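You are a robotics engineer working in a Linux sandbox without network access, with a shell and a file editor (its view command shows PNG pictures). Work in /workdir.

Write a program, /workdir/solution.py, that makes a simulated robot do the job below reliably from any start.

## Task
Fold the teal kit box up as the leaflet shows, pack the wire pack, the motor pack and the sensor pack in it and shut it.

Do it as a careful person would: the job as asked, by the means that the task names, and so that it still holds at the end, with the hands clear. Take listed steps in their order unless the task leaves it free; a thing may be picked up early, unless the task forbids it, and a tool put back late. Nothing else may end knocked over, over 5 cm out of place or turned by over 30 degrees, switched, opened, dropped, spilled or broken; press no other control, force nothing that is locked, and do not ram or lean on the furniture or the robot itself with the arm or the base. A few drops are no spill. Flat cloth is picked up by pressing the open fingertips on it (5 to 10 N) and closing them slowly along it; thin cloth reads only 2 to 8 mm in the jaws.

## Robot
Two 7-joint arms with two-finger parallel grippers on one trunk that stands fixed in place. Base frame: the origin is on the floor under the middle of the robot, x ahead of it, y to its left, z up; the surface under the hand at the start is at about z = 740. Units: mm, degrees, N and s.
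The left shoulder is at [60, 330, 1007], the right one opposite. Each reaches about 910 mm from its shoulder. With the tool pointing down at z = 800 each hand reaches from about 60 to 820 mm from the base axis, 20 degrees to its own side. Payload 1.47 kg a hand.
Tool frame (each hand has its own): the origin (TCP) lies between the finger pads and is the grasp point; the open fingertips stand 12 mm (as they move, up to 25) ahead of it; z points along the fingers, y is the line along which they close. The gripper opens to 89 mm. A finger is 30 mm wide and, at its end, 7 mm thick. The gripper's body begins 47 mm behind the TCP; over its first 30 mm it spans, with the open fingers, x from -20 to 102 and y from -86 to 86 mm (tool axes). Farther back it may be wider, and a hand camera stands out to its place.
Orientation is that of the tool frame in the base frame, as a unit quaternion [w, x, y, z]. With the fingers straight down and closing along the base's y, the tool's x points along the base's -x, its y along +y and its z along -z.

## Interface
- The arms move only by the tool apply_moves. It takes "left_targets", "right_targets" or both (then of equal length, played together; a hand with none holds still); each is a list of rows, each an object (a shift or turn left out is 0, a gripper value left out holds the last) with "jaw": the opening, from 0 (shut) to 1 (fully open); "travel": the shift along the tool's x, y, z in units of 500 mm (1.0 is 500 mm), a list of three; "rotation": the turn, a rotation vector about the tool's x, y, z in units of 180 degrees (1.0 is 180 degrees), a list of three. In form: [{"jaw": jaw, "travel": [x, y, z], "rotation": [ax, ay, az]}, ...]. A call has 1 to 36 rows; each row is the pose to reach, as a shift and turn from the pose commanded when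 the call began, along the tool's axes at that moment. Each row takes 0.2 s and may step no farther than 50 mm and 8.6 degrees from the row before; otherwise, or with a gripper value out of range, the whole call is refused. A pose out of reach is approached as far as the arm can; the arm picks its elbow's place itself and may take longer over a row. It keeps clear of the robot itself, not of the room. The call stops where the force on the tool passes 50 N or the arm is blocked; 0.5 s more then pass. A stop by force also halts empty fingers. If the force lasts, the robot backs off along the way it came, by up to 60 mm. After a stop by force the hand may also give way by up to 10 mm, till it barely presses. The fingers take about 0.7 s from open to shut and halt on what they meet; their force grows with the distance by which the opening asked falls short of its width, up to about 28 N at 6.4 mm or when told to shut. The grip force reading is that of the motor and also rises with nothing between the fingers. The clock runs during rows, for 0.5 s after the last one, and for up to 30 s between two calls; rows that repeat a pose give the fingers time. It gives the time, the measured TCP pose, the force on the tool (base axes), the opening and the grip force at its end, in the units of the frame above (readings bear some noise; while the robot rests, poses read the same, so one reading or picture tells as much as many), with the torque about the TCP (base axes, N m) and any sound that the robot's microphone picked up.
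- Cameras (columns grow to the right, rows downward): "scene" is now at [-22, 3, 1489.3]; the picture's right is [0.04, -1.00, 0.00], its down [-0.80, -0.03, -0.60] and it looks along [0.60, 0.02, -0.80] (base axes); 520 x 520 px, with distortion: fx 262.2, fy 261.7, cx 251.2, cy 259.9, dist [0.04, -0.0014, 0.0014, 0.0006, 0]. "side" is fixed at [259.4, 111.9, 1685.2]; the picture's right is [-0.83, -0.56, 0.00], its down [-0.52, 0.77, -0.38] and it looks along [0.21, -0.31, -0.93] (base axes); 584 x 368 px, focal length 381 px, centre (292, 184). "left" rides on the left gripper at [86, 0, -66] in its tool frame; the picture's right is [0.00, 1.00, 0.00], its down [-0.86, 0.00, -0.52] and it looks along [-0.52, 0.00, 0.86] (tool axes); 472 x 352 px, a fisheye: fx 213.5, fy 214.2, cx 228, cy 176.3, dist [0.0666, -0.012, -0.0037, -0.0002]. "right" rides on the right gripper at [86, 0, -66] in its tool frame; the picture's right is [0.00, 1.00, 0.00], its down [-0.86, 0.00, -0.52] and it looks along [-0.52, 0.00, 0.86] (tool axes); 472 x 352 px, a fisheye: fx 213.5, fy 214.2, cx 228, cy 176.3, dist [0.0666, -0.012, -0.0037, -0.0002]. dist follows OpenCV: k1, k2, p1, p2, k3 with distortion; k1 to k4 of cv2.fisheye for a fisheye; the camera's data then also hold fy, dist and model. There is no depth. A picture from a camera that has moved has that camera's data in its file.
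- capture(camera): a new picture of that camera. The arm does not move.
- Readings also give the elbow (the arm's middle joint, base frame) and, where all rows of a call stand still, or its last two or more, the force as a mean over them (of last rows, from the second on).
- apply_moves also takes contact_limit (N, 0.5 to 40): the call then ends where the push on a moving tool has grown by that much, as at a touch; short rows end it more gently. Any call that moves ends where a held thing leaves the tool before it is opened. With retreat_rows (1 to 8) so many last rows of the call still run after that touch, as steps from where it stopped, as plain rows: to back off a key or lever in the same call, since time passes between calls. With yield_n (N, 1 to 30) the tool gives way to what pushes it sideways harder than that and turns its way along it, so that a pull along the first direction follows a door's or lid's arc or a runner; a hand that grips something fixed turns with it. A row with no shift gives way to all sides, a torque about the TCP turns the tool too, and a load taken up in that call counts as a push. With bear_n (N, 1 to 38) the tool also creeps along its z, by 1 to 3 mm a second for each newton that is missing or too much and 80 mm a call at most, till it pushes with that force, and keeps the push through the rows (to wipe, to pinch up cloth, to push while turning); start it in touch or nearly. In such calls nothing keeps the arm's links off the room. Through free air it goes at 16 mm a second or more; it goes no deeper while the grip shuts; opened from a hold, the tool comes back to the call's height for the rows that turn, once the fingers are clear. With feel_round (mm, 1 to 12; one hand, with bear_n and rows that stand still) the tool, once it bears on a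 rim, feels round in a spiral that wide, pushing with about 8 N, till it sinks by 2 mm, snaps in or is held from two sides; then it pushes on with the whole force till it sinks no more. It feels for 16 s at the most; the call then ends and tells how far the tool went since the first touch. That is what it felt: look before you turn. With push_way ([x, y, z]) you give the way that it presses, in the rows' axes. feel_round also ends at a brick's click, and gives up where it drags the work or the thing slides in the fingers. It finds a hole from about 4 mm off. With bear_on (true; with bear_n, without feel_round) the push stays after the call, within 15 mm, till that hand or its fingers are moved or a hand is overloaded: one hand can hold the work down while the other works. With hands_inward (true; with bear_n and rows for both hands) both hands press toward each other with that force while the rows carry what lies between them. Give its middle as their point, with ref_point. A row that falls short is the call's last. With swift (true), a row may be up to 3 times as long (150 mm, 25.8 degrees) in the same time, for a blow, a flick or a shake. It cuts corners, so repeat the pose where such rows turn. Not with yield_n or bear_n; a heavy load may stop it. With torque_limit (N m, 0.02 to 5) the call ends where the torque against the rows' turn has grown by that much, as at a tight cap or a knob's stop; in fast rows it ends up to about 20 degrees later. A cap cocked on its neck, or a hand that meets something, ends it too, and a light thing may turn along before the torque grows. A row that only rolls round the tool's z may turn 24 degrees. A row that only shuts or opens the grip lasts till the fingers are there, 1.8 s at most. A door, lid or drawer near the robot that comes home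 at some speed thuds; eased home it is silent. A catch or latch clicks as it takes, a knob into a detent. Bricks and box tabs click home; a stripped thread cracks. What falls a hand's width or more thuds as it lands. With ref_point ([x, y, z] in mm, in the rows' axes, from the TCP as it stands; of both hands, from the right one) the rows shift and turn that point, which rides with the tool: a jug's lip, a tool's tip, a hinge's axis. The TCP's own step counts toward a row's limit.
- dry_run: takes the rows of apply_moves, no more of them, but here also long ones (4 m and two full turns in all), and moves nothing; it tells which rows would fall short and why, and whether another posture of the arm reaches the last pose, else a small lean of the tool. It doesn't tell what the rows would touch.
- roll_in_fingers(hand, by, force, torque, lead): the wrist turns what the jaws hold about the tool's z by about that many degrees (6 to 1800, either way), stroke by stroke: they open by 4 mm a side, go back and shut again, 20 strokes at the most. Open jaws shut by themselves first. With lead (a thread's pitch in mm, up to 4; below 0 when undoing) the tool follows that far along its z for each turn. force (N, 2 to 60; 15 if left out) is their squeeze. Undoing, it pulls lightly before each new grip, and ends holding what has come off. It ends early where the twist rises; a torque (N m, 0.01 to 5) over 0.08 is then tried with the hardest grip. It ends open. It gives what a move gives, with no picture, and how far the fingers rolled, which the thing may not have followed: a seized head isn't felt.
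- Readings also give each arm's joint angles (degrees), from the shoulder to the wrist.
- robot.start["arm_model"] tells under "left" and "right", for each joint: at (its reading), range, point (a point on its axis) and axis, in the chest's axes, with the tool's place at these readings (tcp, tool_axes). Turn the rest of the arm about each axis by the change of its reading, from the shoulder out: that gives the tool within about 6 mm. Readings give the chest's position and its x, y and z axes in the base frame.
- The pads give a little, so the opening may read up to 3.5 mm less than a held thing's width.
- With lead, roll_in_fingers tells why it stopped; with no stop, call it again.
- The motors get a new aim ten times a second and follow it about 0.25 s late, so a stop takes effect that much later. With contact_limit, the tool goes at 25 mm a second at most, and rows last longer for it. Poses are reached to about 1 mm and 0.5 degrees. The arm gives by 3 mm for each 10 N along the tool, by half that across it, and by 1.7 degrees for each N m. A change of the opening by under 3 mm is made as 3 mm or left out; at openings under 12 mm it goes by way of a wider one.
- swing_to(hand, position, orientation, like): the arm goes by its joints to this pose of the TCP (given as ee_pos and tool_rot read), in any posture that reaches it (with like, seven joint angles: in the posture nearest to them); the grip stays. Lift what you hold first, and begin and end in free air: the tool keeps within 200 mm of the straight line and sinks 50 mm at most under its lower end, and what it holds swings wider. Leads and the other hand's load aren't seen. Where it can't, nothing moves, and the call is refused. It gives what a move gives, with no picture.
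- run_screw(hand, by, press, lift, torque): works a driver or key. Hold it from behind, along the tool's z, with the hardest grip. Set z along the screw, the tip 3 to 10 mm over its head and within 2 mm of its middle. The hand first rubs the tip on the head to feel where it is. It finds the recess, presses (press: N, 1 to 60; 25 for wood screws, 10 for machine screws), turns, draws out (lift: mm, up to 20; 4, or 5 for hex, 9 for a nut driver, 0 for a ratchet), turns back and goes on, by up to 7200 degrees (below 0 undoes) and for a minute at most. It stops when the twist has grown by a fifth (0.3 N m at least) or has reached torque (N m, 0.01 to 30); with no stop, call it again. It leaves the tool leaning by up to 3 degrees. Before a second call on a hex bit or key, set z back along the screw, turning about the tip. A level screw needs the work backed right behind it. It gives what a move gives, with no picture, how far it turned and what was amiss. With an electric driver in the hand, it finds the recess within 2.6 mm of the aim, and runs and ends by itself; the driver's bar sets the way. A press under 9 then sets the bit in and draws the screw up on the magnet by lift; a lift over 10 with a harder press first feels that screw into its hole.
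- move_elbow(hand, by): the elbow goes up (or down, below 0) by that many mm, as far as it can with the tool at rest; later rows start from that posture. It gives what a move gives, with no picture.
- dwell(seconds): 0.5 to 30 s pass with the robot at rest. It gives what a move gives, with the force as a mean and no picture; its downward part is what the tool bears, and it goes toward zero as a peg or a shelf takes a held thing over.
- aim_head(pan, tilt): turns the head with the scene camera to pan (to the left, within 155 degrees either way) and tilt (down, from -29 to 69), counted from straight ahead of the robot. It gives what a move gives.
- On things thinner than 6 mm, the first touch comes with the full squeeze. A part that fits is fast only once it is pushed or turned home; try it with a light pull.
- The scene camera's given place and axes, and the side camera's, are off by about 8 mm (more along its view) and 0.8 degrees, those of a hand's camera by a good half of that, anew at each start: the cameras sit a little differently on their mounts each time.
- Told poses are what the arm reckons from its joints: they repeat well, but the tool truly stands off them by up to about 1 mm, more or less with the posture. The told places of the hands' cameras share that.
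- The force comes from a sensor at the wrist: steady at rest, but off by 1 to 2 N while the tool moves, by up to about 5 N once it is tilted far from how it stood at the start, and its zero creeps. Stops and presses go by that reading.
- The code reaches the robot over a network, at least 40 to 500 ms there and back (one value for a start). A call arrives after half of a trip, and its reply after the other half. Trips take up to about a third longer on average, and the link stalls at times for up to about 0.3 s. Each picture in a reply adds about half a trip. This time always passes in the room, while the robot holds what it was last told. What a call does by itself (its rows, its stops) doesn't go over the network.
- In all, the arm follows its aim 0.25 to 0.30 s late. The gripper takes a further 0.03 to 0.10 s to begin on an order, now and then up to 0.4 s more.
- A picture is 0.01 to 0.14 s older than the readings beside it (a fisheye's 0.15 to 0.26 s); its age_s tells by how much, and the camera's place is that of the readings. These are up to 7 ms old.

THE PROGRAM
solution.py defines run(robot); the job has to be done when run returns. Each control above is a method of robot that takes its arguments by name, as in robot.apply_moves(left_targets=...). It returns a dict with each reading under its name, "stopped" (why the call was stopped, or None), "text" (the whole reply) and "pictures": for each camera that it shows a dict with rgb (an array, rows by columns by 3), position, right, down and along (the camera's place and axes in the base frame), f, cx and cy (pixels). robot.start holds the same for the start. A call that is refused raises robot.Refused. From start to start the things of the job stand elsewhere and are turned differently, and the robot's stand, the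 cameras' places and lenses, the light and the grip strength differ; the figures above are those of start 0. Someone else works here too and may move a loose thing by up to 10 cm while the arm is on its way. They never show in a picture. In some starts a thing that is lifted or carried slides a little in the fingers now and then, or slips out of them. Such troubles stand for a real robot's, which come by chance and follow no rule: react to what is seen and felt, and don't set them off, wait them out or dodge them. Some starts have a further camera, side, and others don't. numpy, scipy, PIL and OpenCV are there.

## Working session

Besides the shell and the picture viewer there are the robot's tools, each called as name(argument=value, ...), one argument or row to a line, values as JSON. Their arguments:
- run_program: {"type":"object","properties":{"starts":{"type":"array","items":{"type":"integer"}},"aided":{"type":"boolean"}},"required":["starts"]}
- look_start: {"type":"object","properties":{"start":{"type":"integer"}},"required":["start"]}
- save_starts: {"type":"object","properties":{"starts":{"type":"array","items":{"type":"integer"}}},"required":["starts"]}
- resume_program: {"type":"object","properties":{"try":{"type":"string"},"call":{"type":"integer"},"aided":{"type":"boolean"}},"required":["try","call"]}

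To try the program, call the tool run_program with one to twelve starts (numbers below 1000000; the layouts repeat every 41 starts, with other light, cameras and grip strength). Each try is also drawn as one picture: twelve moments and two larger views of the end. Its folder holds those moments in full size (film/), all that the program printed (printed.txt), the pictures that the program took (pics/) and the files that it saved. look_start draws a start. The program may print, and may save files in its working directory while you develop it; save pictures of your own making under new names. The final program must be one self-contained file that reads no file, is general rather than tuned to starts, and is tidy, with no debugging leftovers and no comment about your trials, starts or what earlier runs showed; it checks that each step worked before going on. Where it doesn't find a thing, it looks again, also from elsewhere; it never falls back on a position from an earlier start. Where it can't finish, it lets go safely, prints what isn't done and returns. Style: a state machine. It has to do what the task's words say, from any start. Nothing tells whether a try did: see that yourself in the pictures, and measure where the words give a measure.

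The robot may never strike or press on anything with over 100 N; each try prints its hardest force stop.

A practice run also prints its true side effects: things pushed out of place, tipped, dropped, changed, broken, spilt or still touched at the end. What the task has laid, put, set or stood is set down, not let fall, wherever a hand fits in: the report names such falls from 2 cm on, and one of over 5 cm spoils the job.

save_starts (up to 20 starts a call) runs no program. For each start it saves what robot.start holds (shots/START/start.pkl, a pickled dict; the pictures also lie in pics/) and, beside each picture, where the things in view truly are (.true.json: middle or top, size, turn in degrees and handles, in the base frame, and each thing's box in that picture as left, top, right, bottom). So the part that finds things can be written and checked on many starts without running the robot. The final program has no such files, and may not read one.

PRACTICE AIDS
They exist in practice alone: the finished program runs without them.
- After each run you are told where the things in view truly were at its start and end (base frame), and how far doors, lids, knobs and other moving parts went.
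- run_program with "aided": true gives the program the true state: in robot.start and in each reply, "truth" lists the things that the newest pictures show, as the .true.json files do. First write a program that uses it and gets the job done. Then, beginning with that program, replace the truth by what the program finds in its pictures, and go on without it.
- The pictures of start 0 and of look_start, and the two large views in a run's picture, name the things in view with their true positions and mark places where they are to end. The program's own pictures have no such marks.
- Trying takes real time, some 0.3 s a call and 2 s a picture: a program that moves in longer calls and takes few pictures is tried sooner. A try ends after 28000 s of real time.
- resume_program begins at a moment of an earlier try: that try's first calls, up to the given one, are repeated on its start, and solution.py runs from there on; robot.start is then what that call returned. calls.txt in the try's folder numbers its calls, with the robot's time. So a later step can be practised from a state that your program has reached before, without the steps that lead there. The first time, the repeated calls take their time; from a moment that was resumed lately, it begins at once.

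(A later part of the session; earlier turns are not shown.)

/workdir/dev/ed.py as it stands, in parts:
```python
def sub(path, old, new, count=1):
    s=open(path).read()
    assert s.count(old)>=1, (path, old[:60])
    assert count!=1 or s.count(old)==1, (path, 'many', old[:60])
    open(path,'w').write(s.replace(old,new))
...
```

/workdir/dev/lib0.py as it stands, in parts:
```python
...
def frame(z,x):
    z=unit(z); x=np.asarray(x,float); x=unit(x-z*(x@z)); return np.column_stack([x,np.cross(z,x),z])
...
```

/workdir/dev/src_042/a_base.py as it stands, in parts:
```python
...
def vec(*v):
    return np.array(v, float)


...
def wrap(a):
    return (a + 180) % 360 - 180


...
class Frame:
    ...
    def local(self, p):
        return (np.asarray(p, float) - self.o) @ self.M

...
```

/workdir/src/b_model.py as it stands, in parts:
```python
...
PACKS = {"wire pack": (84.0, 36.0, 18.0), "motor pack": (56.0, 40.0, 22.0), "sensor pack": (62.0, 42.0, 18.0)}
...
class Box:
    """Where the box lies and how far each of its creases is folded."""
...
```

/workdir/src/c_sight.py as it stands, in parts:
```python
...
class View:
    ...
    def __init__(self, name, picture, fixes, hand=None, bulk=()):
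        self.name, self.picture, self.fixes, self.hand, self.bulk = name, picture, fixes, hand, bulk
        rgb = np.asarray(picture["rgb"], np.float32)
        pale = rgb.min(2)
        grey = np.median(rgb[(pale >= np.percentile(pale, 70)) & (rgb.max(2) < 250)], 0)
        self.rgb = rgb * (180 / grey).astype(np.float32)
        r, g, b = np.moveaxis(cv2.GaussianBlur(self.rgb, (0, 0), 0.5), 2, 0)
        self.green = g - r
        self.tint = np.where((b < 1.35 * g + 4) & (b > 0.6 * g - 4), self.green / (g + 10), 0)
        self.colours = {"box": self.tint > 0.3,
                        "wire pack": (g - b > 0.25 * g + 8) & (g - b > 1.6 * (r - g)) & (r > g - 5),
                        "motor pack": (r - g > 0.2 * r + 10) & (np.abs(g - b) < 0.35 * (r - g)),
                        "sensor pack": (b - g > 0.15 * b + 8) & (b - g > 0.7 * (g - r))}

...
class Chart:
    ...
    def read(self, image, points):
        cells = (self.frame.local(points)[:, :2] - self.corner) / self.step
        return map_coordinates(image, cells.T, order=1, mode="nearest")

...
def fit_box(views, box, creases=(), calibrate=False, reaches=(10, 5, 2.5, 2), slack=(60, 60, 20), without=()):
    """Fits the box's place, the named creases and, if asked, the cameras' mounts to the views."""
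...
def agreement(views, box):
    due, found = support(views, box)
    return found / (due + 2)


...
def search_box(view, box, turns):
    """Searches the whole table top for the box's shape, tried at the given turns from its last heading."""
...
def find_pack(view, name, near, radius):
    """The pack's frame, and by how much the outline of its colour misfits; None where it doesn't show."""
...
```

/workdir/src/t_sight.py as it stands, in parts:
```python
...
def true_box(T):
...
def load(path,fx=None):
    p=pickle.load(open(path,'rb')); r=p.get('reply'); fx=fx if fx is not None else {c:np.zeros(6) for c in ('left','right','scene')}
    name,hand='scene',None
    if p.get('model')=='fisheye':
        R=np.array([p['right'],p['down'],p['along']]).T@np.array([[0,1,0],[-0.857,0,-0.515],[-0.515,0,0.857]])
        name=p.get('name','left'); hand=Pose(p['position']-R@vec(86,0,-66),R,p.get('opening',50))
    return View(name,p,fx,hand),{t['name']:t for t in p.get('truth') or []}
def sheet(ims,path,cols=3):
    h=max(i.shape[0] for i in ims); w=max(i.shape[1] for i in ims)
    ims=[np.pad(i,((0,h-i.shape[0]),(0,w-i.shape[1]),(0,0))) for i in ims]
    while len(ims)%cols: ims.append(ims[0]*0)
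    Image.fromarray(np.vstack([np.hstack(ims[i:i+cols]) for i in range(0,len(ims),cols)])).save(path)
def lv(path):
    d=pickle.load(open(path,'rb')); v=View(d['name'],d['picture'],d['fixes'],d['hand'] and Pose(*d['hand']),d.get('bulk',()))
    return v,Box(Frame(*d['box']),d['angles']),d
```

```bash
cd /workdir && sed -n 330,650p src/f_job.py
```

```text
        self.arms.resync("left")
        self.arms.move("left", *[crease.pad(*crease.face(a, 42), 85, 35) for a in np.linspace(18, 94, 11)],
                       step=6, rest=2)
        for rows in (((165, 94, 42), (178, 93, 41)), ((188, 92, 38), (198, 92, 35)),
                     ((208, 91, 31), (218, 90, 27)), ((228, 90, 23), (240, 90, 19))):
            self.arms.move("left", *[vee(*row) for row in rows], step=8)

    def pinch_home(self, crease):
        """Squeezes the inner wall to the front wall, and again at each tab unless both are heard to click."""
        arms = self.arms

        def pinch(tilt, opening, depth=31):
            return crease.pad(1.5 - depth * sind(tilt), 53 - depth * cosd(tilt), opening, tilt)

        arms.heard = ""
        arms.move("left", pinch(-4, 34, 27), pinch(-13, 31, 29), step=5)
        for _ in range(5):
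            arms.move("left", pinch(-13, 27), rest=1)
            for tilt, opening in ((-11, 23), (-9, 20), (-7, 17), (-5, 14), (-3, 11)):
                arms.move("left", pinch(tilt, opening).opened(0), rest=1)
            if arms.pose("left").opening < 13:
                break
        arms.move("left", pinch(-8, 14).opened(0), rest=1)
        for x in (-40, 40):
            if arms.heard.count("click") < 2:
                beside = pinch(-8, 14).shifted(crease.frame.way(EX * x))
                arms.move("left", pinch(-8, 26), beside.opened(26), step=12, rest=1)
                arms.move("left", beside.opened(0), rest=4)
        arms.move("left", crease.pad(21.5, 22, 50, 0), rest=2)

    def push_lid(self):
        """Pushes the lid up and over while the front wall is held down, and takes it between the fingers.

        A lid that is creased already is pushed at its hinge, or its wings would come down on the ears."""
        arms, rise = self.arms, Lid.rise(self.box)
        arms.travel({"left": Lid(self.box.frame).on_wall.shifted(UP * 40),
                     "right": self.box.frame.pose((0, -290, 180), leaning(-EY, 55), EX, 0)})
        self.glance("left")
        lid, low = Lid(self.box.frame), np.clip(rise - 10, 20, 26)
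        arms.press("left", lid.on_wall, 20)
        self.expect({"back wall": 48, "lid": 30, "flap": 62})
        if rise < 60:
            need(not arms.bumps("right", lid.push(low, 0, 62, 165), lid.push(low, 0, 62)), "a finger met the lid's end")
            arms.move("right", *[lid.push(*row) for row in ((38, 3, 62), (50, 10, 58), (70, 12, 54), (90, 14, 54),
                                                            (90, 30, 54, 85), (90, 45, 54, 65))], step=12)
            arms.move("right", lid.clamp(46, 5), step=8)
        else:
            arms.move("right", lid.back.pad(100, 50, 0, 57))
            arms.move("right", *[lid.back.pad(r, 47, opening, 57) for r, opening in ((5.5, 0), (2, 25), (2, 80))],
                      step=8, rest=3)
        arms.move("right", lid.clamp(48), step=8, rest=2)
        arms.lift_off("left", 12)
        arms.move("left", arms.told["left"].shifted(lid.frame.way((0, 90, 30))))

    def tuck_flap(self, rows):
        """Bends the flap in with the left hand's fingertips while the right hand lowers it behind the front wall."""
        arms, frame, lid = self.arms, self.box.frame, Lid(self.box.frame)
        arms.move("right", lid.clamp(rows[0][0] - 8), lid.clamp(rows[0][0]), step=8, rest=1)
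        arms.travel({"left": frame.pose((0, 150, 130), leaning(EY, 40), EX, 0)})
        arms.move("left", lid.tuck(*rows[0], gap=20))
        arms.move("left", lid.tuck(*rows[0]), step=4)
        for row in rows:
            arms.play({"left": arms.path("left", [lid.tuck(*row)], 4),
                       "right": arms.path("right", [lid.clamp(row[0] + 3)], 2)})
        arms.move("left", *[arms.told["left"].shifted(frame.way(d)) for d in ((0, 30, 10), (0, 90, 50))], step=15)

    # ------------------------------------------------------------ states

    def survey(self):
        self.clear_view()
        for pan, tilt in ((-10, 56), (-30, 50), (15, 60)):
            self.arms.take(self.robot.aim_head(pan=pan, tilt=tilt))
            self.scene = self.view("scene")
            box = fit_box([self.scene], search_box(self.scene, self.box, range(0, 360, 5)), reaches=(5, 3, 2))
            if agreement([self.scene], box) > 0.55:
                self.box = box
                return "calibrate"
        raise Setback("the flat box doesn't show")

    def calibrate(self):
        """Feels for the table's height, then finds how the cameras sit by looking at the blank from all round."""
        views, frame = [self.scene], self.box.frame
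        middle = Frame(*frame.world((0, -30, 0)), 0)
        toucher, _ = self.easiest([(hand, [middle.pose((0, 0, 0), DOWN, EX, 0)]) for hand in HANDS])
        for hand in (toucher, other(toucher)):
            for shift, yaw, height in ((0, 85, 130), (0, -85, 130), (0, 0, 200), (170, 0, 170)):
                place = middle.o + self.arms.into_reach(hand, middle.o) + EY * shift * HANDS[hand]
                place = Frame(*place + self.arms.into_reach(hand, place),
                              heading(place - self.arms.shoulders[hand]) / 2 + yaw)
                self.arms.travel({hand: place.pose((0, 0, height), DOWN, EX, OPEN),
                                  other(hand): self.aside(other(hand))})
                views.append(self.view(hand))
            if hand == toucher:
                self.arms.travel({hand: middle.pose((0, 0, 45), DOWN, EX, 0)})
                need(self.arms.bumps(hand, middle.pose((0, 0, -30), DOWN, EX, 0), step=4), "the table isn't felt")
                self.arms.lift_off(hand, 10)
                self.arms.press(hand, self.arms.told[hand].shifted(DOWN * 11), 15)
                frame = Frame(*frame.o[:2], self.arms.pose(hand).tip[2] - CARD, frame.yaw)
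                self.arms.lift_off(hand, 150)
        box = search_box(views[3], Box(frame), range(-4, 5, 2))
        box = fit_box(views[1:], box, calibrate=True, reaches=(12, 8, 5, 3))
        box = fit_box(views, box, calibrate=True, reaches=(8, 5, 3, 2, 2))
        need(all(agreement([view], box) > 0.5 for view in views), "the views of the blank disagree")
        self.box, self.table = box, Table(self.scene, box)
        self.spot_packs([self.scene])
        self.spot_packs(views[3::4] + views[4::4])
        return "fold_sides"

    def fold_sides(self):
        todo = [name for name in ("near side", "far side") if self.short_of(name, 82)]
        if not todo:
            return "turn_ears"
        frame = self.box.frame
        name = min(todo, key=lambda n: FIRST_SIDE[n].cost(self.table, self.arms, frame.o, frame.yaw))
        self.settle(WALLS if len(todo) == 1 else FIRST_SIDE[name])
        self.fold_across(name, 89)
        self.look()
        return "fold_sides"

    def turn_ears(self):
        for end, worker, spot in (("back", "right", (45, 128, CARD)), ("front", "left", (0, -190, CARD))):
            todo = [side for side in SIDES if self.box.angles[f"{side} {end} ear"] < 65]
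            if todo:
                self.settle(WALLS)
                spot = self.box.frame.pose(spot, DOWN, EX, 75)
                self.arms.travel({other(worker): spot.shifted(UP * 90), worker: self.lookout(worker)})
                self.arms.press(other(worker), spot, 25)
                for side in todo:
                    self.twist_ear(worker, side, end)
                self.arms.lift_off(other(worker), 100)
                self.look()
                return "turn_ears"
        return "roll_front"

    def roll_front(self):
        """Breaks the wall top's crease while the front lies flat, so that it will hook over the ears."""
        if self.box.angles["wall top"] > 60:
            return "lock_front"
        self.settle(WALLS)
        self.hold_floor()
        flat = self.box.angles["wall top"] < 28
        self.expect({"wall top": 72})
        if flat:
            Crease(self.box.frame, (0, 124.5, 0), EY, EX, 54).pry(self.arms, "left", 80, push=10, wait=2)
        Crease(self.box.frame, (0, 124.5, 2), EY, EX, 52).overbend(self.arms, "left", 24, 140, 6, (0, 0), 12)
        self.box = self.box.folded({"inner wall": 5})
        self.arms.lift_off("right", 100)
        self.look()
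        return "roll_front"

    def lock_front(self):
        """Raises the front wall and pinches the inner wall down over the ears until its tabs click in."""
        if self.box.angles["front wall"] > 80:
            return "pack"
        self.hold_floor()
        crease, before = Crease(self.box.frame, (0, 71.5, 0), EY, EX, 59), self.box.angles
        self.expect({"front wall": 30})
        if before["front wall"] < 20:
            need(crease.pry(self.arms, "left", 55, push=10, opening=85, tilt=20), "the front wall wasn't lifted")
        sprung = {name: before[name] for name in LOCKED} | {"front wall": 45, "inner wall": 45}
        self.expect(sprung)
        self.roll_over(crease)
        self.pinch_home(crease)
        self.arms.lift_off("left", 90)
        self.arms.lift_off("right", 100)
        self.box, self.unsure = self.box.folded(LOCKED), ["front wall"]
        self.look()
        if self.box.angles["front wall"] <= 80:
            self.expect(sprung)
            raise Setback("the inner wall's tabs didn't catch")
        return "pack"

    def pack(self):
        """Sets the packs side by side across the tray, sharing out the room that is left."""
        todo = [name for name in PACKS if name not in self.packed]
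        if not todo:
            return "fold_wings"
        name = todo[0]
        need(name in self.packs, f"the {name} doesn't show")
        if self.best_grip(name, [BY_ENDS[name]])[1] < 2:
            free = self.table.chart.clearance(self.table.chart.paint(self.box.outlines()))
            nearest = sorted(self.packs, key=lambda n: norm(self.packs[n].o - self.packs[name].o))
            self.put_aside(nearest[:2], free - 30)
            return "pack"
        taken = max((rim[:, 0].max() for rim in self.packed.values()), default=-80)
        gap = (80 - taken - sum(PACKS[n][1] for n in todo)) / (len(todo) + 1)
        berth = vec(max(-46, taken + gap + PACKS[name][1] / 2), 0, CARD)
        hand, grip = self.pick(name, [BY_ENDS[name]])
        camera = EX if BY_ENDS[name] else -EY * HANDS[hand]
        self.carry(name, hand, grip, self.box.frame.pose(berth + UP * GRIP_HEIGHT, DOWN, camera, grip.opening))
        self.packs[name] = Frame(*self.box.frame.world(berth), 0)
        need(name in self.look(), f"the {name} doesn't show in the box")
        rim = self.box.frame.local(pack_rim(name, self.packs[name]))
        need(rim[:, 0].max() < berth[0] + PACKS[name][1] / 2 + 9 and np.abs(rim[:, 1]).max() < 60
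             and rim[:, 0].min() > -81, f"the {name} lies out of its place")
        self.packed[name] = rim
        del self.packs[name]
        return "pack"

    def fold_wings(self):
        todo = [name for name in ("near wing", "far wing") if self.short_of(name, 85)]
        if not todo:
            return "fold_flap"
        self.settle(WINGS)
        self.fold_across(todo[0], 90)
        self.look()
        return "fold_wings"

    def fold_flap(self):
        if not self.short_of("flap", 45):
            return "raise_lid"
        self.settle(WINGS)
        frame = self.box.frame
        self.fold_up("flap", 64, "left", frame.pose((0, -145, CARD + 7 * sind(15)), leaning(EY, 15), EX, 0), EX,
                     frame.pose((0, -330, 130), DOWN, EX, 45), wait=5)
        self.look()
        return "fold_flap"

    def raise_lid(self):
        """Breaks the back wall's crease by lifting the lid at a wing, so that a hand gets under it."""
        if Lid.rise(self.box) < 60:
            self.settle(LID)
        arms, lid, rise = self.arms, Lid(self.box.frame), Lid.rise(self.box)
        if rise > 27:
            return "shut_lid"
        now, hold = (self.box.angles["back wall"], self.box.angles["lid"]), self.packed["sensor pack"][:, 0].mean()
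        arms.travel({"left": lid.on_pack(hold).shifted(UP * 80), "right": lid.wing(*now, 24, 50).shifted(UP * 50)})
        arms.press("left", lid.on_pack(hold), 20)
        self.glance("right")
        lid = Lid(self.box.frame)
        need(not arms.bumps("right", lid.wing(*now, 24, 50), lid.wing(*now, 24)), "a finger landed on the wing")
        arms.move("right", lid.wing(*now, 0), rest=3)
        need(1.5 < arms.pose("right").opening < 6, "the grip on the wing failed")
        self.expect({"back wall": 30, "lid": 0})
        arms.move("right", *[lid.wing(a, 0, 0) for a in np.linspace(rise + 5, 74, 8)], step=12)
        arms.wait(6)
        arms.move("right", *[lid.wing(a, 0, 0) for a in (63, 50, 38)], step=15)
        arms.move("right", lid.wing(38, 0, 24), rest=2)
        arms.move("right", lid.wing(38, 0, 24, 70))
        arms.lift_off("left", 90)
        self.look()
        return "raise_lid"

    def shut_lid(self):
        """Pushes the lid over, tucks the flap in and presses the lid home."""
        arms, angle = self.arms, self.box.angles["back wall"] + self.box.angles["lid"] - 90
        if angle < 52:
            self.push_lid()
        else:
            around = Lid(self.box.frame).clamp(min(angle - 6, 64), 8)
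            arms.travel({"right": around.shifted(UP * 80)})
            arms.move("right", around, step=12)
        self.expect(SHUT)
        self.tuck_flap(TUCK if angle < 66 else TUCK[-3:])
        lid = Lid(self.box.frame)
        arms.move("right", *map(lid.clamp, (87, 92, 94)), step=2, rest=1)
        arms.wait(8)
        arms.move("right", lid.clamp(85, 8), step=5)
        arms.move("right", arms.told["right"].shifted(self.box.frame.way((0, -50, 100))))
        return "check"

    def check(self):
        """Gives the lid time to spring back, and sees that it doesn't."""
        self.arms.wait(10)
        self.look()
        return "done" if self.box.angles["back wall"] + self.box.angles["lid"] > 172 else "raise_lid"

    def recover(self):
        """Lets go and finds the box and the packs anew."""
        self.let_go()
        if self.table:
            self.clear_view()
            scene, self.packs = self.view("scene"), {}
            self.spot_packs([scene])
            found = fit_box([scene], search_box(scene, self.box, range(-45, 46, 5)), reaches=(5, 3, 2))
            if agreement([scene], found) > max(0.55, agreement([scene], self.box) + 0.2):
                self.box, found = found, self.box
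            self.look(found)
        return self.retry

    def let_go(self):
        """Opens a hand that grips something, and draws both hands back and up."""
        for hand in HANDS:
            here = self.arms.pose(hand)
            if here.opening > max(1.5, self.arms.told[hand].opening + 1):
                self.arms.move(hand, here.opened(min(OPEN, here.opening + 15)), rest=3)
            rise = self.box.frame.o[2] + 150 - here.tip[2]
            if rise > 0:
                here = here.opened(self.arms.told[hand].opening)
                self.arms.move(hand, here.shifted(UP * 3), here.shifted(UP * rise - here.R[:, 2] * [60, 60, 0]), step=25)


STEPS = {"survey": "find the flat box", "calibrate": "measure it", "fold_sides": "fold up the sides",
         "turn_ears": "turn in the ears", "roll_front": "crease the front", "lock_front": "lock the front wall",
         "pack": "put the packs in", "fold_wings": "fold the lid's wings", "fold_flap": "fold the lid's flap",
         "raise_lid": "raise the back wall", "shut_lid": "shut the lid", "check": "see that it stays shut"}
RETRY_FROM = {"calibrate": "survey", "lock_front": "fold_sides", "shut_lid": "raise_lid"}
MOST_VISITS = 10


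def run(robot):
    job, state, visits = Job(robot), "survey", Counter()
    while state != "done" and visits[state] < MOST_VISITS:
        visits[state] += 1
        try:
            state = getattr(job, state)()
        except (Setback, robot.Refused) as trouble:
            print(f"Setback in {state}: {trouble}")
            if state != "recover":
                job.retry = RETRY_FROM.get(state, state)
            state = "recover"
    if state == "done":
        print("The box is folded, packed and shut.")
        return
    with suppress(Setback, robot.Refused):
        job.let_go()
    first = list(STEPS).index(job.retry if state == "recover" else state)
    print("Not done: " + ", ".join(list(STEPS.values())[first:]) + ".")
```

```bash
cd /workdir && cat src/z_debug.py; cat build.py; cat dev/ed.py; cat L2; cat T; cat src/t_sight.py; cat src/t8.py
```

```text
# ================================================================ debug only
import pickle, time, traceback
DBG = {'calls': 0, 'truth': {}, 'job': None, 'n': 0}
def log(*a):
    with open('log.txt', 'a') as f: print(*a, file=f)
def fv(v): return '(' + ' '.join('%.0f' % x for x in v) + ')'
def fv1(v): return '(' + ' '.join('%.1f' % x for x in v) + ')'
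SH = {n: ''.join(w[0] for w in n.split()).upper() for n in PANELS}; SH.update({'flap': 'FLAP', 'lid': 'LID', 'far wing': 'FWG', 'near wing': 'NWG'})
def tname(n): return 'teal kit box ' + n.replace('near', 'right').replace('far', 'left').replace('wing', 'lid wing').replace('flap', 'lid flap')
def true_box():
    T = DBG['now']
    if 'teal kit box' not in T: return None
    b = T['teal kit box']; yaw = b['yaw'] - 180
    P = [(0, 0)]; Q = [b['centre'][:2]]
    for n, p in (('front wall', (0, 71.5)), ('back wall', (0, -71.5)), ('left side', (86.5, 0)), ('right side', (-86.5, 0))):
        t = T.get('teal kit box ' + n)
        if t: P.append(p); Q.append(t['pivot'][:2])
    P = np.array(P, float); Q = np.array(Q, float)
    if len(P) >= 3:
        a = P - P.mean(0); c = Q - Q.mean(0); y2 = np.degrees(np.arctan2((a[:, 0] * c[:, 1] - a[:, 1] * c[:, 0]).sum(), (a * c).sum()))
        yaw = yaw + np.clip(wrap(y2 - yaw), -0.5, 0.5)
    o = Q.mean(0) - turn(UP, yaw)[:2, :2] @ P.mean(0)
    return Frame(o[0], o[1], 740, yaw)
def tang(n):
    t = DBG['truth'].get(tname(n)); return None if t is None else t['now']
def err(frame):
    B = true_box()
    return '' if B is None else 'err%s' % fv1([*B.local(frame.o)[:2], wrap(frame.yaw - B.yaw)])
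class Spy:
    def __init__(self, robot):
        self.r, self.start, self.Refused = robot, robot.start, robot.Refused; self.eat(robot.start)
    def eat(self, d):
        if 'truth' in d:
            DBG['now'] = {t['name']: t for t in d['truth']}; DBG['truth'].update(DBG['now'])
        DBG.setdefault('now', {})
        if 'time' in d: DBG['t'] = d['time']
    def __getattr__(self, name):
        def call(**kw):
            try: d = getattr(self.r, name)(**kw)
            except self.Refused as e:
                log('   REFUSED', name, str(e)[:200]); raise
            DBG['calls'] += 1; self.eat(d)
            for l in d['text'].split('\n'):
                if any(w in l for w in ('heard', 'reach', 'stopped', 'slid')) and 'held thing' not in l and 'as much as' not in l: log('   ! #%d' % DBG['calls'], l[:190])
            if name == 'apply_moves' and DBG.get('trace'):
                J = DBG['job']; s = ''
                B = true_box() or J.box.frame
                for h in HANDS:
                    if h + '_targets' in kw:
                        w, x, y, z = d[h + '_tool_rot']; q = Pose(d[h + '_ee_pos'], Rotation.from_quat([x, y, z, w]).as_matrix(), d[h + '_opening'])
                        s += ' %s%s F%s o%.0f' % (h[0].upper(), fv(B.local(q.tip)), fv(np.array(d[h + '_wrist_force']) @ B.M), q.opening)
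                tb = DBG['now'].get('teal kit box')
                tl = '' if not tb else (' T%d' % tb['tilt'] if tb['tilt'] else '') + ' b' + fv([*J.box.frame.local(B.o)[:2], wrap(B.yaw - J.box.frame.yaw)])
                with open('trace.txt', 'a') as f: print('#%d %s%s |' % (DBG['calls'], DBG['state'], s) + tl, ' '.join('%s=%.0f' % (SH[n], DBG['now'][tname(n)]['now']) for n in PANELS if tname(n) in DBG['now'] and abs(DBG['now'][tname(n)]['now']) >= 1), file=f)
            return d
        return call
def wrapm(name, after):
    f = getattr(Job, name)
    def g(self, *a, **k):
        r = f(self, *a, **k); after(self, r, *a, **k); return r
    setattr(Job, name, g)
def a_view(J, v, name):
    DBG['unsure'] = list(J.unsure)
    DBG['n'] += 1; DBG['last'] = (DBG.get('last', []) + [v])[-2:]
    pickle.dump(dict(name=name, picture=v.picture, bulk=v.bulk, hand=v.hand and (v.hand.p, v.hand.R, v.hand.opening), fixes={k: x.copy() for k, x in J.fixes.items()}, truth=dict(DBG['truth']), now=DBG['now'],
                     box=(*J.box.frame.o, J.box.frame.yaw), angles=J.box.angles, state=DBG['state']), open('v%04d.pkl' % DBG['calls'], 'wb'))
def a_look(J, views, *a, **k):
    scanned, creases = DBG.pop('unsure', []), []
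    log('  look #%d' % DBG['calls'], fv([*J.box.frame.o[:2], J.box.frame.yaw]), err(J.box.frame), 'ag%.2f' % agreement(DBG['last'], J.box),
        ' '.join('%s=%.0f/%s' % (SH[n], J.box.angles[n], tang(n)) for n in [*scanned, *creases]))
def a_glance(J, r, hand, *a, **k): log('  glance #%d' % DBG['calls'], err(J.box.frame), 'ag%.2f' % agreement(DBG['last'][-1:], J.box))
def a_pick(J, r, name, *a):
    t = DBG['truth'].get(name); f = J.packs[name]
    log('  pick #%d' % DBG['calls'], name, r[0], fv(f.o[:2]), t and 'err' + fv1([*(f.o[:2] - t['centre'][:2]), (f.yaw - t['yaw'] + 90) % 180 - 90]), 'o%.1f' % J.arms.pose(r[0]).opening)
def a_slide(J, r, route): log('  slide', fv([*route[0].o[:2], route[0].yaw]), '->', fv([*route[-1].o[:2], route[-1].yaw]), err(route[-1]))
def a_cal(J, r): log('  cal z%.1f' % J.box.frame.o[2], err(J.box.frame), 'table', fv([*J.table.frame.o[:2], J.table.frame.yaw]), fv(J.table.leaflet), list(J.packs).__len__())
for n_, f_ in (('view', a_view), ('look', a_look), ('glance', a_glance), ('pick', a_pick), ('slide', a_slide), ('calibrate', a_cal)): wrapm(n_, f_)
def F4(f): return (*map(float, f.o), float(f.yaw))
def dump(J):
    return dict(fixes={k: v.tolist() for k, v in J.fixes.items()}, box=F4(J.box.frame), angles={k: float(v) for k, v in J.box.angles.items()},
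                table=J.table and (F4(J.table.frame), tuple(map(float, J.table.leaflet))), packs={k: F4(f) for k, f in J.packs.items()},
                told={h: (q.p.tolist(), q.R.tolist(), float(q.opening)) for h, q in J.arms.told.items()},
                rest={k: v for k, v in J.__dict__.items() if isinstance(v, (list, int, float, str, dict)) and k not in ('fixes', 'packs', 'packed')}, packed={k: v.tolist() for k, v in J.packed.items()})
def restore(J, s):
    J.fixes.update({k: np.array(v) for k, v in s['fixes'].items()}); J.box = Box(Frame(*s['box']), s['angles'])
    if s['table']:
        J.table = Table.__new__(Table); J.table.frame = Frame(*s['table'][0]); J.table.leaflet = s['table'][1]; J.table.chart = Chart(J.table.frame, (-260, 560), (-1000, 260), 4.0)
    J.packs = {k: Frame(*f) for k, f in s['packs'].items()}; J.__dict__.update(s['rest']); J.packed = {k: np.array(v) for k, v in s.get('packed', {}).items()}
    J.arms.told = {h: Pose(p, np.array(R), o) for h, (p, R, o) in s['told'].items()}
class Halt(Exception): pass
STATES_ = [n for n in 'survey calibrate fold_sides turn_ears roll_front lock_front pack fold_wings fold_flap raise_lid shut_lid check recover'.split() + EXTRA if hasattr(Job, n)]
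def wraps(name):
    f = getattr(Job, name)
    def g(self, *a):
        if RESUME and not DBG.get('resumed'):
            DBG['resumed'] = 1; restore(self, RESUME['job']); DBG['calls'] = RESUME['calls']; return RESUME['state']
        if name in STOP: raise Halt()
        DBG['job'] = self; DBG['state'] = name
        with open('states.txt', 'a') as o: print(repr(dict(calls=DBG['calls'], state=name, job=dump(self))).replace('np.float64', ''), file=o)
        c = DBG['calls']; t = DBG['t']
        if name != DBG.get('prev'): log('%s #%d %.0fs' % (name, c, t))
        DBG['prev'] = name
        try: return f(self, *a)
        except Setback as e:
            log('  SETBACK #%d' % DBG['calls'], str(e)[:150]); raise
    setattr(Job, name, g)
for n_ in STATES_: wraps(n_)
real_run = run
def run(robot):
    DBG['trace'] = True
    t0 = time.process_time()
    try: real_run(Spy(robot))
    except Halt: pass
    except Exception:
        log(traceback.format_exc()[-900:])
    log('END %.0fs cpu %.0fs' % (DBG['t'], time.process_time() - t0), ' '.join('%s=%s' % (SH[n], tang(n)) for n in PANELS if tang(n)).replace('.0', ''))
#!/usr/bin/env python3
"""build.py [final] [stop=a,b] [resume=runs/0NN_startS:call] [patch=file]"""
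import sys,glob
A=dict(a.split('=',1) if '=' in a else (a,'') for a in sys.argv[1:])
parts=sorted(glob.glob('/workdir/src/[a-h]_*.py'))
s='\n\n\n'.join(open(p).read().strip('\n') for p in parts)+'\n'
if 'final' not in A:
    res=None
    if 'resume' in A:
        d,c=A['resume'].split(':')
        res=[x for x in map(eval,open('/workdir/'+d+'/states.txt')) if x['calls']==int(c)][-1]
        if 'state' in A: res['state']=A['state']
    if 'patch' in A: s+='\n'+open(A['patch']).read()
    s+='\nRESUME=%r\nSTOP=%r\nEXTRA=%r\n'%(res,A.get('stop','').split(','),[])+open('/workdir/src/z_debug.py').read()
open('/workdir/solution.py','w').write(s); compile(s,'s','exec'); print(len(s.split('\n')),'lines')
def sub(path, old, new, count=1):
    s=open(path).read()
    assert s.count(old)>=1, (path, old[:60])
    assert count!=1 or s.count(old)==1, (path, 'many', old[:60])
    open(path,'w').write(s.replace(old,new))
def between(path, a, b, new):
    s=open(path).read(); i=s.index(a); j=s.index(b,i) if b else len(s)
    open(path,'w').write(s[:i]+new+s[j:])
A,B,C,D,E,J,Z=['/workdir/src/'+f for f in 'a_base.py b_model.py c_sight.py d_room.py e_arms.py f_job.py z_debug.py'.split()]
#!/usr/bin/env python3
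"""terse log: only what's amiss"""
import sys,glob,re,os
n=sys.argv[1] if len(sys.argv)>1 else sorted(os.listdir('/workdir/runs'))[-1][:3]
for d in sorted(glob.glob('/workdir/runs/%s_*'%n)):
    if len(sys.argv)>2 and d.split('start')[-1] not in sys.argv[2:]: continue
    o='== '+d.split('/')[-1]+': '; last=''
    for l in open(d+'/log.txt'):
        l=l.rstrip()
        if re.match(r'[a-z_]+ #',l): o+=' '+l.split()[0][-7:]+l.split()[1]; continue
        e=re.search(r'err\(([^)]*)\)',l); e=[abs(float(x)) for x in e[1].split()] if e else [0,0,0]
        big=max(e[:2])>2.5 or e[2]>1.3
        ag=re.search(r'ag([\d.]+)',l); ag=float(ag[1]) if ag else 1
        if l.startswith('  look'):
            P=re.findall(r'([A-Z]+)=(-?\d+)/(\S+)',l)
            bad=['%s=%s/%s'%p for p in P if p[2]!='None' and abs(float(p[1])-float(p[2]))>(9 if p[0].endswith('E') else 4)]
            if big or ag<0.62 or bad: o+='\n  '+l[2:l.index('ag')+7]+' '.join(bad)+'\n'
            elif P: o+=' ['+' '.join('%s=%s'%(p[0],p[1]) for p in P if not p[0].endswith('E') or abs(int(p[1]))>12 and abs(int(p[1])-82)>7)+']'
        elif l.startswith('  glance'):
            if big or ag<0.5: o+='\n'+l+'\n'
        elif l.startswith('  pick'): o+=' pick:'+l.split()[2][0]+l.split()[4][0].upper()+(l[l.index('('):] if big else '')
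        elif l.startswith('  slide'): o+=' slide'+l.split('->')[1].split('err')[0].rstrip()
        elif l.startswith('  cal'): o+=' '+l[6:l.index('table')]
        elif 'heard' in l: o+=' <'+l.split('heard: ')[-1][:40]+'>'
        elif l.startswith('   !'):
            m=re.sub(r'out of reach, approached as far as the arm can: row \d+ \(|the commanded pose.*|\(the readings.*?\)|\.0| hand|the ','',l[5:])
            if re.sub(r'[\d]+','',m)!=last: o+='\n  !'+m[:110]+'\n'
            last=re.sub(r'[\d]+','',m)
        else: o+='\n'+l[:(400 if l.startswith('END') else 110)]+'\n'
    print(re.sub(r'\n+','\n',o).rstrip())
#!/bin/bash
# T run_start from to [regex of angles to keep]
awk -v a=$2 -v b=$3 '{n=substr($1,2)+0; if(n>=a&&n<=b) print}' /workdir/runs/$1/trace.txt | python3 -c "
import sys,re
for l in sys.stdin:
    h,t=l.rstrip().split('|'); w=h.split(); keep=re.findall(r'\b((?:${4:-XX})=\S+)',t); b=re.search(r'(T\d+ )?b\([^)]*\)',t)
    print((w[0]+' '+' '.join(w[2:])+' '+(b[0] if b and '$5' else '')+' '+' '.join(keep)).replace('-0 ','0 ').replace('-0)','0)'))"
import sys,pickle,json,time,glob
src=''.join(open('/workdir/src/'+f).read() for f in ('a_base.py','b_model.py','c_sight.py','d_room.py','e_arms.py'))
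exec(src)
from PIL import Image
np.set_printoptions(precision=2,suppress=True,linewidth=200)
def truth(s):
    T={}
    for f in glob.glob('/workdir/shots/%d/pics/*.true.json'%s):
        d=json.load(open(f))
        for t in (d if isinstance(d,list) else d.get('things',d)): T[t['name']]=t
    return T
def draw(view,box,k=2,reach=2):
    im=cv2.resize(np.asarray(view.picture['rgb']),None,fx=k,fy=k,interpolation=cv2.INTER_CUBIC)
    e=view.edges(box,reach); uv=view.camera.project(box.rim(view.camera.eye)[0])[0]
    for i in e.due: cv2.circle(im,tuple(np.round((uv[i]+0.5)*k-0.5).astype(int)),1,(255,255,0) if i in e.which else (255,0,0),-1)
    return im

def true_box(T):
    b=T['teal kit box']; yaw=b['yaw']-180
    P=[(0,0)];Q=[b['centre'][:2]]
    for n,p in (('front wall',(0,71.5)),('back wall',(0,-71.5)),('left side',(86.5,0)),('right side',(-86.5,0))):
        t=T.get('teal kit box '+n)
        if t: P.append(p); Q.append(t['pivot'][:2])
    P=np.array(P,float);Q=np.array(Q,float)
    if len(P)>=3:
        a=P-P.mean(0);c=Q-Q.mean(0); y2=np.degrees(np.arctan2((a[:,0]*c[:,1]-a[:,1]*c[:,0]).sum(),(a*c).sum()))
        yaw=yaw+np.clip(wrap(y2-yaw),-0.5,0.5)
    o=Q.mean(0)-turn(UP,yaw)[:2,:2]@P.mean(0)
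    B=Box(Frame(o[0],o[1],740,yaw))
    for n in PANELS:
        m='teal kit box '+n.replace('near','right').replace('far','left').replace('wing','lid wing').replace('flap','lid flap')
        if m in T: B.angles[n]=float(T[m]['now'])
    return B
def load(path,fx=None):
    p=pickle.load(open(path,'rb')); r=p.get('reply'); fx=fx if fx is not None else {c:np.zeros(6) for c in ('left','right','scene')}
    name,hand='scene',None
    if p.get('model')=='fisheye':
        R=np.array([p['right'],p['down'],p['along']]).T@np.array([[0,1,0],[-0.857,0,-0.515],[-0.515,0,0.857]])
        name=p.get('name','left'); hand=Pose(p['position']-R@vec(86,0,-66),R,p.get('opening',50))
    return View(name,p,fx,hand),{t['name']:t for t in p.get('truth') or []}
def sheet(ims,path,cols=3):
    h=max(i.shape[0] for i in ims); w=max(i.shape[1] for i in ims)
    ims=[np.pad(i,((0,h-i.shape[0]),(0,w-i.shape[1]),(0,0))) for i in ims]
    while len(ims)%cols: ims.append(ims[0]*0)
    Image.fromarray(np.vstack([np.hstack(ims[i:i+cols]) for i in range(0,len(ims),cols)])).save(path)
def lv(path):
    d=pickle.load(open(path,'rb')); v=View(d['name'],d['picture'],d['fixes'],d['hand'] and Pose(*d['hand']),d.get('bulk',()))
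    return v,Box(Frame(*d['box']),d['angles']),d
exec(open('/workdir/src/t_sight.py').read())
d='/workdir/runs/'+sys.argv[1]; ims=[]
for n in sys.argv[2:]:
    v,box,D=lv(d+'/v%04d.pkl'%int(n)); B=true_box(D['truth'])
    print(n,v.name,'box',B.frame.local(box.frame.o)[:2],wrap(box.frame.yaw-B.frame.yaw),{k:(round(box.angles[k]),B.angles[k]) for k in PANELS if abs(box.angles[k]-B.angles[k])>5},'ag %.2f true %.2f'%(agreement([v],box),agreement([v],B)))
    im=draw(v,B,k=2); ims.append(cv2.resize(im,None,fx=0.6,fy=0.6,interpolation=cv2.INTER_AREA))
sheet(ims,'/workdir/v/a.png',cols=min(3,len(ims)))
```

```bash
cd /workdir && cat > /tmp/ex.py <<'E'
import pickle,glob,numpy as np,sys
for d in sorted(glob.glob('/workdir/runs/04[0-3]_*')):
    o={}
    for f in sorted(glob.glob(d+'/v*.pkl'))[:12]:
        D=pickle.load(open(f,'rb')); rgb=np.asarray(D['picture']['rgb']).astype(float)
        pale=rgb.min(2); sel=(pale>=np.percentile(pale,70))
        o.setdefault(D['name'],[]).append((np.median(rgb[sel],0),(rgb.max(2)>=250).mean()))
    print(d.split('/')[-1],' | '.join('%s %s clip%.2f'%(k[0],np.median([x[0] for x in v],0).astype(int),max(x[1] for x in v)) for k,v in o.items()))
E
python3 /tmp/ex.py; ls shots | wc -l
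cat > /tmp/ex2.py <<'E'
import pickle,glob,numpy as np,sys
R=[]
for f in sorted(glob.glob('/workdir/shots/*/start.pkl')):
    D=pickle.load(open(f,'rb'))
    for k,p in D['pictures'].items():
        if k=='side': continue
        rgb=np.asarray(p['rgb']).astype(float); pale=rgb.min(2); sel=(pale>=np.percentile(pale,70))
        R.append((f.split('/')[-2],k,np.median(rgb[sel],0),(rgb.max(2)>=250).mean()))
R.sort(key=lambda r:r[2].mean())
for r in R[:8]+R[-12:]: print(r)
E
python3 /tmp/ex2.py
```

```text
040_start22 s [203 198 187] clip0.03
041_start22 s [203 199 187] clip0.03
042_start1 s [167 160 146] clip0.00 | r [178 170 161] clip0.00 | l [163 159 151] clip0.00
042_start13 s [223 206 193] clip0.04 | r [182 172 159] clip0.00 | l [178 166 153] clip0.00
042_start16 s [187 172 157] clip0.02 | r [167 156 146] clip0.00 | l [134 130 125] clip0.00
042_start19 s [204 195 177] clip0.03 | r [169 162 150] clip0.00 | l [164 160 145] clip0.00
042_start2 s [201 186 172] clip0.04 | r [156 152 144] clip0.00 | l [137 132 124] clip0.00
042_start21 s [149 147 139] clip0.00 | r [174 158 145] clip0.00 | l [147 141 134] clip0.00
042_start27 s [221 210 188] clip0.00 | r [183 179 163] clip0.05 | l [168 167 153] clip0.00
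042_start32 s [141 152 153] clip0.00 | r [171 179 184] clip0.00 | l [131 135 135] clip0.00
042_start34 s [167 154 142] clip0.00 | r [161 159 153] clip0.00 | l [144 143 143] clip0.00
042_start36 s [211 193 184] clip0.03 | r [198 197 194] clip0.08 | l [194 186 177] clip0.08
043_start13 s [223 206 193] clip0.04 | r [183 173 160] clip0.00 | l [183 170 153] clip0.07
043_start21 s [149 147 139] clip0.00 | r [167 152 139] clip0.00 | l [154 147 138] clip0.00
043_start27 s [221 210 188] clip0.00 | r [189 185 169] clip0.05 | l [178 175 157] clip0.00
043_start3 s [194 184 161] clip0.03 | r [172 169 157] clip0.00 | l [164 162 152] clip0.00
043_start32 s [141 152 153] clip0.00 | r [159 167 171] clip0.00 | l [131 135 135] clip0.00
043_start34 s [167 154 142] clip0.00 | r [161 158 153] clip0.00 | l [146 148 148] clip0.00
043_start36 s [211 194 184] clip0.03 | r [193 191 189] clip0.07 | l [193 185 174] clip0.07
043_start5 s [210 202 191] clip0.04 | r [255 255 255] clip0.42 | l [166 170 167] clip0.00
043_start6 s [183 165 146] clip0.00 | r [166 156 143] clip0.00 | l [160 155 144] clip0.00
043_start7 s [186 173 156] clip0.03 | r [162 154 141] clip0.00 | l [149 147 136] clip0.00
043_start8 s [183 176 168] clip0.03 | r [173 171 163] clip0.00 | l [156 155 149] clip0.00
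043_start9 s [183 171 158] clip0.01 | r [161 160 157] clip0.00 | l [167 161 156] clip0.01
41
('10', 'left', array([132., 122., 111.]), np.float64(0.0))
('16', 'left', array([131., 125., 119.]), np.float64(0.0005778120184899846))
('30', 'left', array([123., 127., 125.]), np.float64(0.0))
('12', 'left', array([129., 127., 123.]), np.float64(0.0))
('4', 'left', array([138., 130., 120.]), np.float64(0.0))
('4', 'right', array([142., 131., 122.]), np.float64(0.0))
('3', 'left', array([139., 134., 123.]), np.float64(0.0014084167950693374))
('26', 'left', array([136., 135., 132.]), np.float64(0.0))
('25', 'right', array([210., 209., 202.]), np.float64(0.04184923921417565))
('27', 'right', array([219., 211., 191.]), np.float64(0.04208397534668721))
('37', 'scene', array([216., 208., 198.]), np.float64(0.06285133136094674))
('5', 'scene', array([215., 210., 201.]), np.float64(0.04300665680473373))
('13', 'scene', array([228., 212., 195.]), np.float64(0.06183801775147929))
('33', 'scene', array([219., 215., 207.]), np.float64(0.051601331360946745))
('18', 'right', array([223., 220., 206.]), np.float64(0.07024629237288135))
('15', 'scene', array([235., 222., 201.]), np.float64(0.08042529585798816))
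('36', 'right', array([233., 228., 225.]), np.float64(0.08572082049306626))
('39', 'right', array([240., 239., 233.]), np.float64(0.12594496340523884))
('24', 'right', array([242., 239., 232.]), np.float64(0.12565003852080123))
('5', 'right', array([255., 255., 255.]), np.float64(0.5185862865947611))
```

```bash
cd /workdir && ls runs/043_start5/ && cat runs/043_start5/log.txt | head -20; cat > src/t10.py <<'E'
exec(open('/workdir/src/t_sight.py').read())
d='/workdir/runs/043_start5'
fs=sorted(glob.glob(d+'/v*.pkl'))[:9]
for f in fs:
    D=pickle.load(open(f,'rb')); rgb=np.asarray(D['picture']['rgb']).astype(float)
    r,g,b=np.moveaxis(rgb,2,0); teal=(g-r>0.3*g)
    pale=rgb.min(2); ok=rgb.max(2)<250
    print(f[-9:],D['name'],'teal',np.percentile(rgb[teal],[10,50,90],axis=0).astype(int).tolist(),'clip %.2f'%(1-ok.mean()),'unclipped pale',np.median(rgb[ok&(pale>=np.percentile(pale[ok],85))],0))
E
python3 src/t10.py
```

```text
calls.txt
film
film.png
log.txt
pics
printed.txt
solution.py
states.txt
trace.txt
v0006.pkl
v0008.pkl
v0011.pkl
v0013.pkl
v0015.pkl
v0026.pkl
v0029.pkl
v0031.pkl
v0033.pkl
v0039.pkl
v0041.pkl
v0044.pkl
v0046.pkl
v0048.pkl
v0059.pkl
v0062.pkl
v0064.pkl
v0066.pkl
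v0072.pkl
v0074.pkl
v0077.pkl
v0079.pkl
v0081.pkl
v0091.pkl
v0094.pkl
v0096.pkl
v0098.pkl
v0104.pkl
v0106.pkl
v0109.pkl
v0111.pkl
v0113.pkl
v0123.pkl
v0126.pkl
v0128.pkl
v0130.pkl
v0136.pkl
v0138.pkl
v0141.pkl
v0143.pkl
v0145.pkl
v0155.pkl
v0158.pkl
v0160.pkl
v0162.pkl
v0168.pkl
v0170.pkl
v0173.pkl
v0175.pkl
v0177.pkl
v0187.pkl
v0190.pkl
v0192.pkl
v0194.pkl
v0200.pkl
v0202.pkl
v0205.pkl
v0207.pkl
v0209.pkl
v0219.pkl
v0222.pkl
v0224.pkl
v0226.pkl
v0232.pkl
v0234.pkl
v0237.pkl
v0239.pkl
v0241.pkl
v0251.pkl
v0254.pkl
v0256.pkl
v0258.pkl
v0264.pkl
v0266.pkl
v0269.pkl
v0271.pkl
v0273.pkl
v0284.pkl
v0287.pkl
v0289.pkl
v0291.pkl
v0297.pkl
v0299.pkl
v0302.pkl
v0304.pkl
v0306.pkl
v0317.pkl
v0320.pkl
v0322.pkl
v0324.pkl
survey #0 0s
calibrate #6 12s
  SETBACK #33 the views of the blank disagree
recover #33 61s
survey #33 61s
calibrate #39 69s
  SETBACK #66 the views of the blank disagree
recover #66 116s
survey #66 116s
calibrate #72 125s
  SETBACK #98 the views of the blank disagree
recover #98 171s
survey #98 171s
calibrate #104 179s
  SETBACK #130 the views of the blank disagree
recover #130 227s
survey #130 227s
calibrate #136 236s
  SETBACK #162 the views of the blank disagree
recover #162 282s
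v0006.pkl scene teal [[51, 103, 103], [59, 117, 117], [67, 126, 126]] clip 0.04 unclipped pale [220. 212. 201.]
v0008.pkl right teal [[90, 171, 168], [111, 206, 205], [132, 242, 242]] clip 0.27 unclipped pale [145. 233. 229.]
v0011.pkl right teal [[86, 164, 162], [105, 196, 195], [127, 233, 233]] clip 0.17 unclipped pale [165. 220. 217.]
v0013.pkl right teal [[95, 181, 178], [114, 214, 212], [131, 243, 243]] clip 0.30 unclipped pale [138. 229. 226.]
v0015.pkl right teal [[96, 180, 178], [123, 231, 230], [137, 251, 251]] clip 0.42 unclipped pale [166. 230. 227.]
v0026.pkl left teal [[35, 72, 70], [55, 112, 113], [76, 150, 153]] clip 0.00 unclipped pale [198. 200. 199.]
v0029.pkl left teal [[46, 91, 91], [66, 133, 135], [79, 155, 158]] clip 0.00 unclipped pale [199. 202. 200.]
v0031.pkl left teal [[42, 86, 85], [60, 121, 123], [72, 142, 146]] clip 0.00 unclipped pale [169. 171. 169.]
v0033.pkl left teal [[54, 109, 112], [67, 135, 137], [75, 148, 151]] clip 0.00 unclipped pale [156. 159. 156.]
```

```bash
cd /workdir && python3 - <<'E'
exec(open('dev/ed.py').read())
sub(C,"grey = np.median(rgb[(pale >= np.percentile(pale, 70)) & (rgb.max(2) < 250)], 0)","grey = np.median(rgb[pale >= np.percentile(pale, 70)], 0)")
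E
cat > src/t10.py <<'E'
exec(open('/workdir/src/t_sight.py').read())
d='/workdir/runs/'+sys.argv[1]
fs=sorted(glob.glob(d+'/v*.pkl'))[:9]
fixes={k:np.zeros(6) for k in ('scene','left','right')}
V=[]
for f in fs:
    v,box,D=lv(f); v.fixes=fixes; V.append(v)
T=true_box(D['truth'])
box=search_box(V[3],Box(box.frame),range(-4,5,2))
box=fit_box(V[1:],box,calibrate=True,reaches=(12,8,5,3))
box=fit_box(V,box,calibrate=True,reaches=(8,5,3,2,2))
print(T.frame.local(box.frame.o),wrap(box.frame.yaw-T.frame.yaw),[round(agreement([v],box),2) for v in V])
ims=[]
for v in V:
    for n in PACKS:
        t=D['truth'][n]; s=find_pack(v,n,vec(*t['centre'][:2],740),150)
        if s: print(v.name,n,s[0].o[:2]-t['centre'][:2],'%.1f %.1f'%((s[0].yaw-t['yaw']+90)%180-90,s[1]),end=' | ')
    print()
    im=np.asarray(v.picture['rgb']).copy()
    for n,c in zip(PACKS,((0,0,0),(0,255,0),(255,0,255))):
        m=v.colours[n].astype(np.uint8); im[cv2.dilate(m,np.ones((3,3),np.uint8))>m]=c
    ims.append(im)
sheet(ims[1:5],'/workdir/v/a.png',cols=2)
E
python3 src/t10.py 043_start5
```

```text
[0.05 0.47 0.  ] -0.11741475729829176 [0.91, 0.9, 0.97, 0.99, 0.92, 0.93, 0.98, 0.99, 0.91]
scene wire pack [0.63 3.92] 0.3 2.2 | scene motor pack [2.5  4.31] -1.3 1.7 | scene sensor pack [3.86 3.53] 0.1 1.9 | 

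right sensor pack [ 3.58 -3.96] 4.4 6.7 | 
right wire pack [-0.54  1.92] -1.1 3.4 | right motor pack [-0.6  -0.26] -2.2 7.2 | 



left motor pack [0.02 1.77] -0.8 1.5 | left sensor pack [ 0.87 -0.12] 0.8 3.3 | 
left wire pack [-2.6   2.89] 2.8 5.8 | left motor pack [-0.29  1.63] -0.3 0.9 | left sensor pack [1.19 0.52] 2.2 5.0 | 
```

View /workdir/v/a.png

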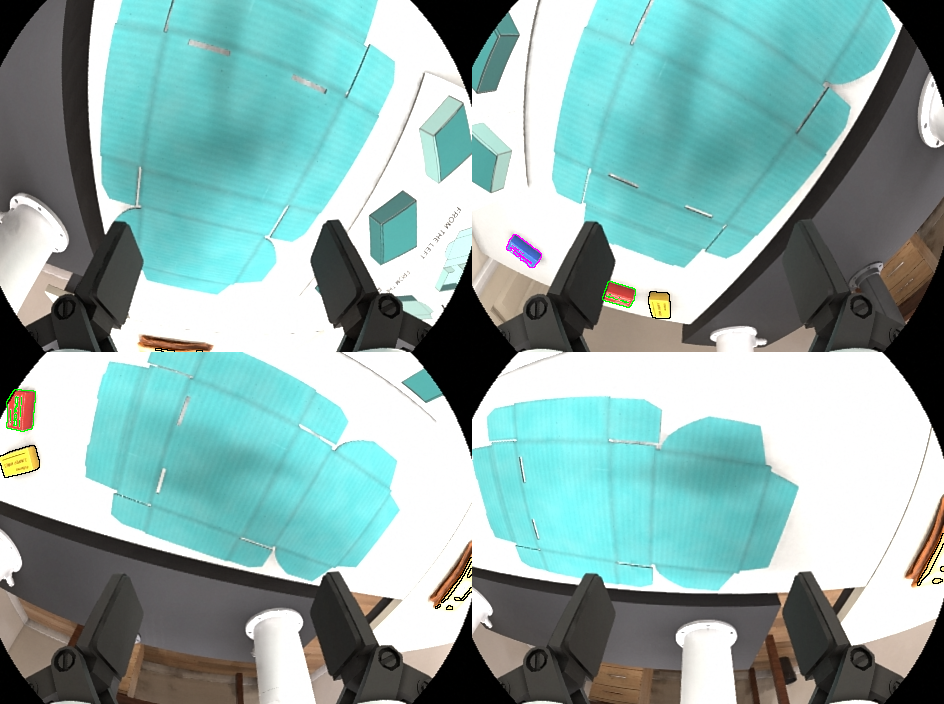

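```bash
cd /workdir && awk '/^pack /{p=1} p' runs/043_start6/log.txt | cut -c1-170 | head -40
```

```text
pack #289 574s
  pick #294 wire pack right (429 -514) err(1.9 -0.6 0.1) o35.6
  look #304 (365 -24 -0) err(1.1 0.8 0.1) ag0.93 
  pick #310 motor pack left (609 164) err(0.4 2.1 0.3) o56.0
  look #319 (365 -24 -0) err(0.9 0.5 -0.0) ag0.93 
  pick #325 sensor pack right (575 84) err(-0.9 1.9 -0.5) o61.6
  SETBACK #327 stopped in row 15 (right hand): the held thing left the tool; the commanded pose is now the measured one
recover #327 655s
  look #336 (365 -24 -0) err(1.0 0.8 -0.0) ag0.91 
pack #336 667s
  pick #341 sensor pack left (410 -21) err(-9.6 -0.3 -1.9) o62.0
  SETBACK #349 the sensor pack met something on its way down
recover #349 691s
  look #359 (371 -26 -1) err(1.0 0.7 0.1) ag0.91 
pack #359 705s
  pick #364 sensor pack left (414 -19) err(-8.7 -0.1 -0.5) o61.6
  look #373 (371 -26 -1) err(0.9 0.6 0.1) ag0.93 
  SETBACK #373 the sensor pack lies out of its place
recover #373 731s
  look #381 (372 -26 -1) err(1.3 0.5 -0.1) ag0.92 
pack #381 743s
  SETBACK #384 there is no room to grip the sensor pack
recover #384 751s
  look #393 (371 -26 -1) err(1.0 0.4 0.1) ag0.92 
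pack #393 764s
  SETBACK #396 there is no room to grip the sensor pack
recover #396 773s
  look #405 (371 -26 -1) err(0.8 0.5 0.2) ag0.92 
pack #405 786s
  SETBACK #408 there is no room to grip the sensor pack
recover #408 793s
  look #417 (371 -26 -1) err(1.0 0.1 0.1) ag0.93 
pack #417 806s
  SETBACK #420 there is no room to grip the sensor pack
recover #420 813s
  look #429 (371 -26 -1) err(1.1 0.3 0.1) ag0.94 
pack #429 826s
  SETBACK #432 there is no room to grip the sensor pack
recover #432 834s
  look #441 (371 -26 -1) err(0.9 0.4 0.0) ag0.92 
```

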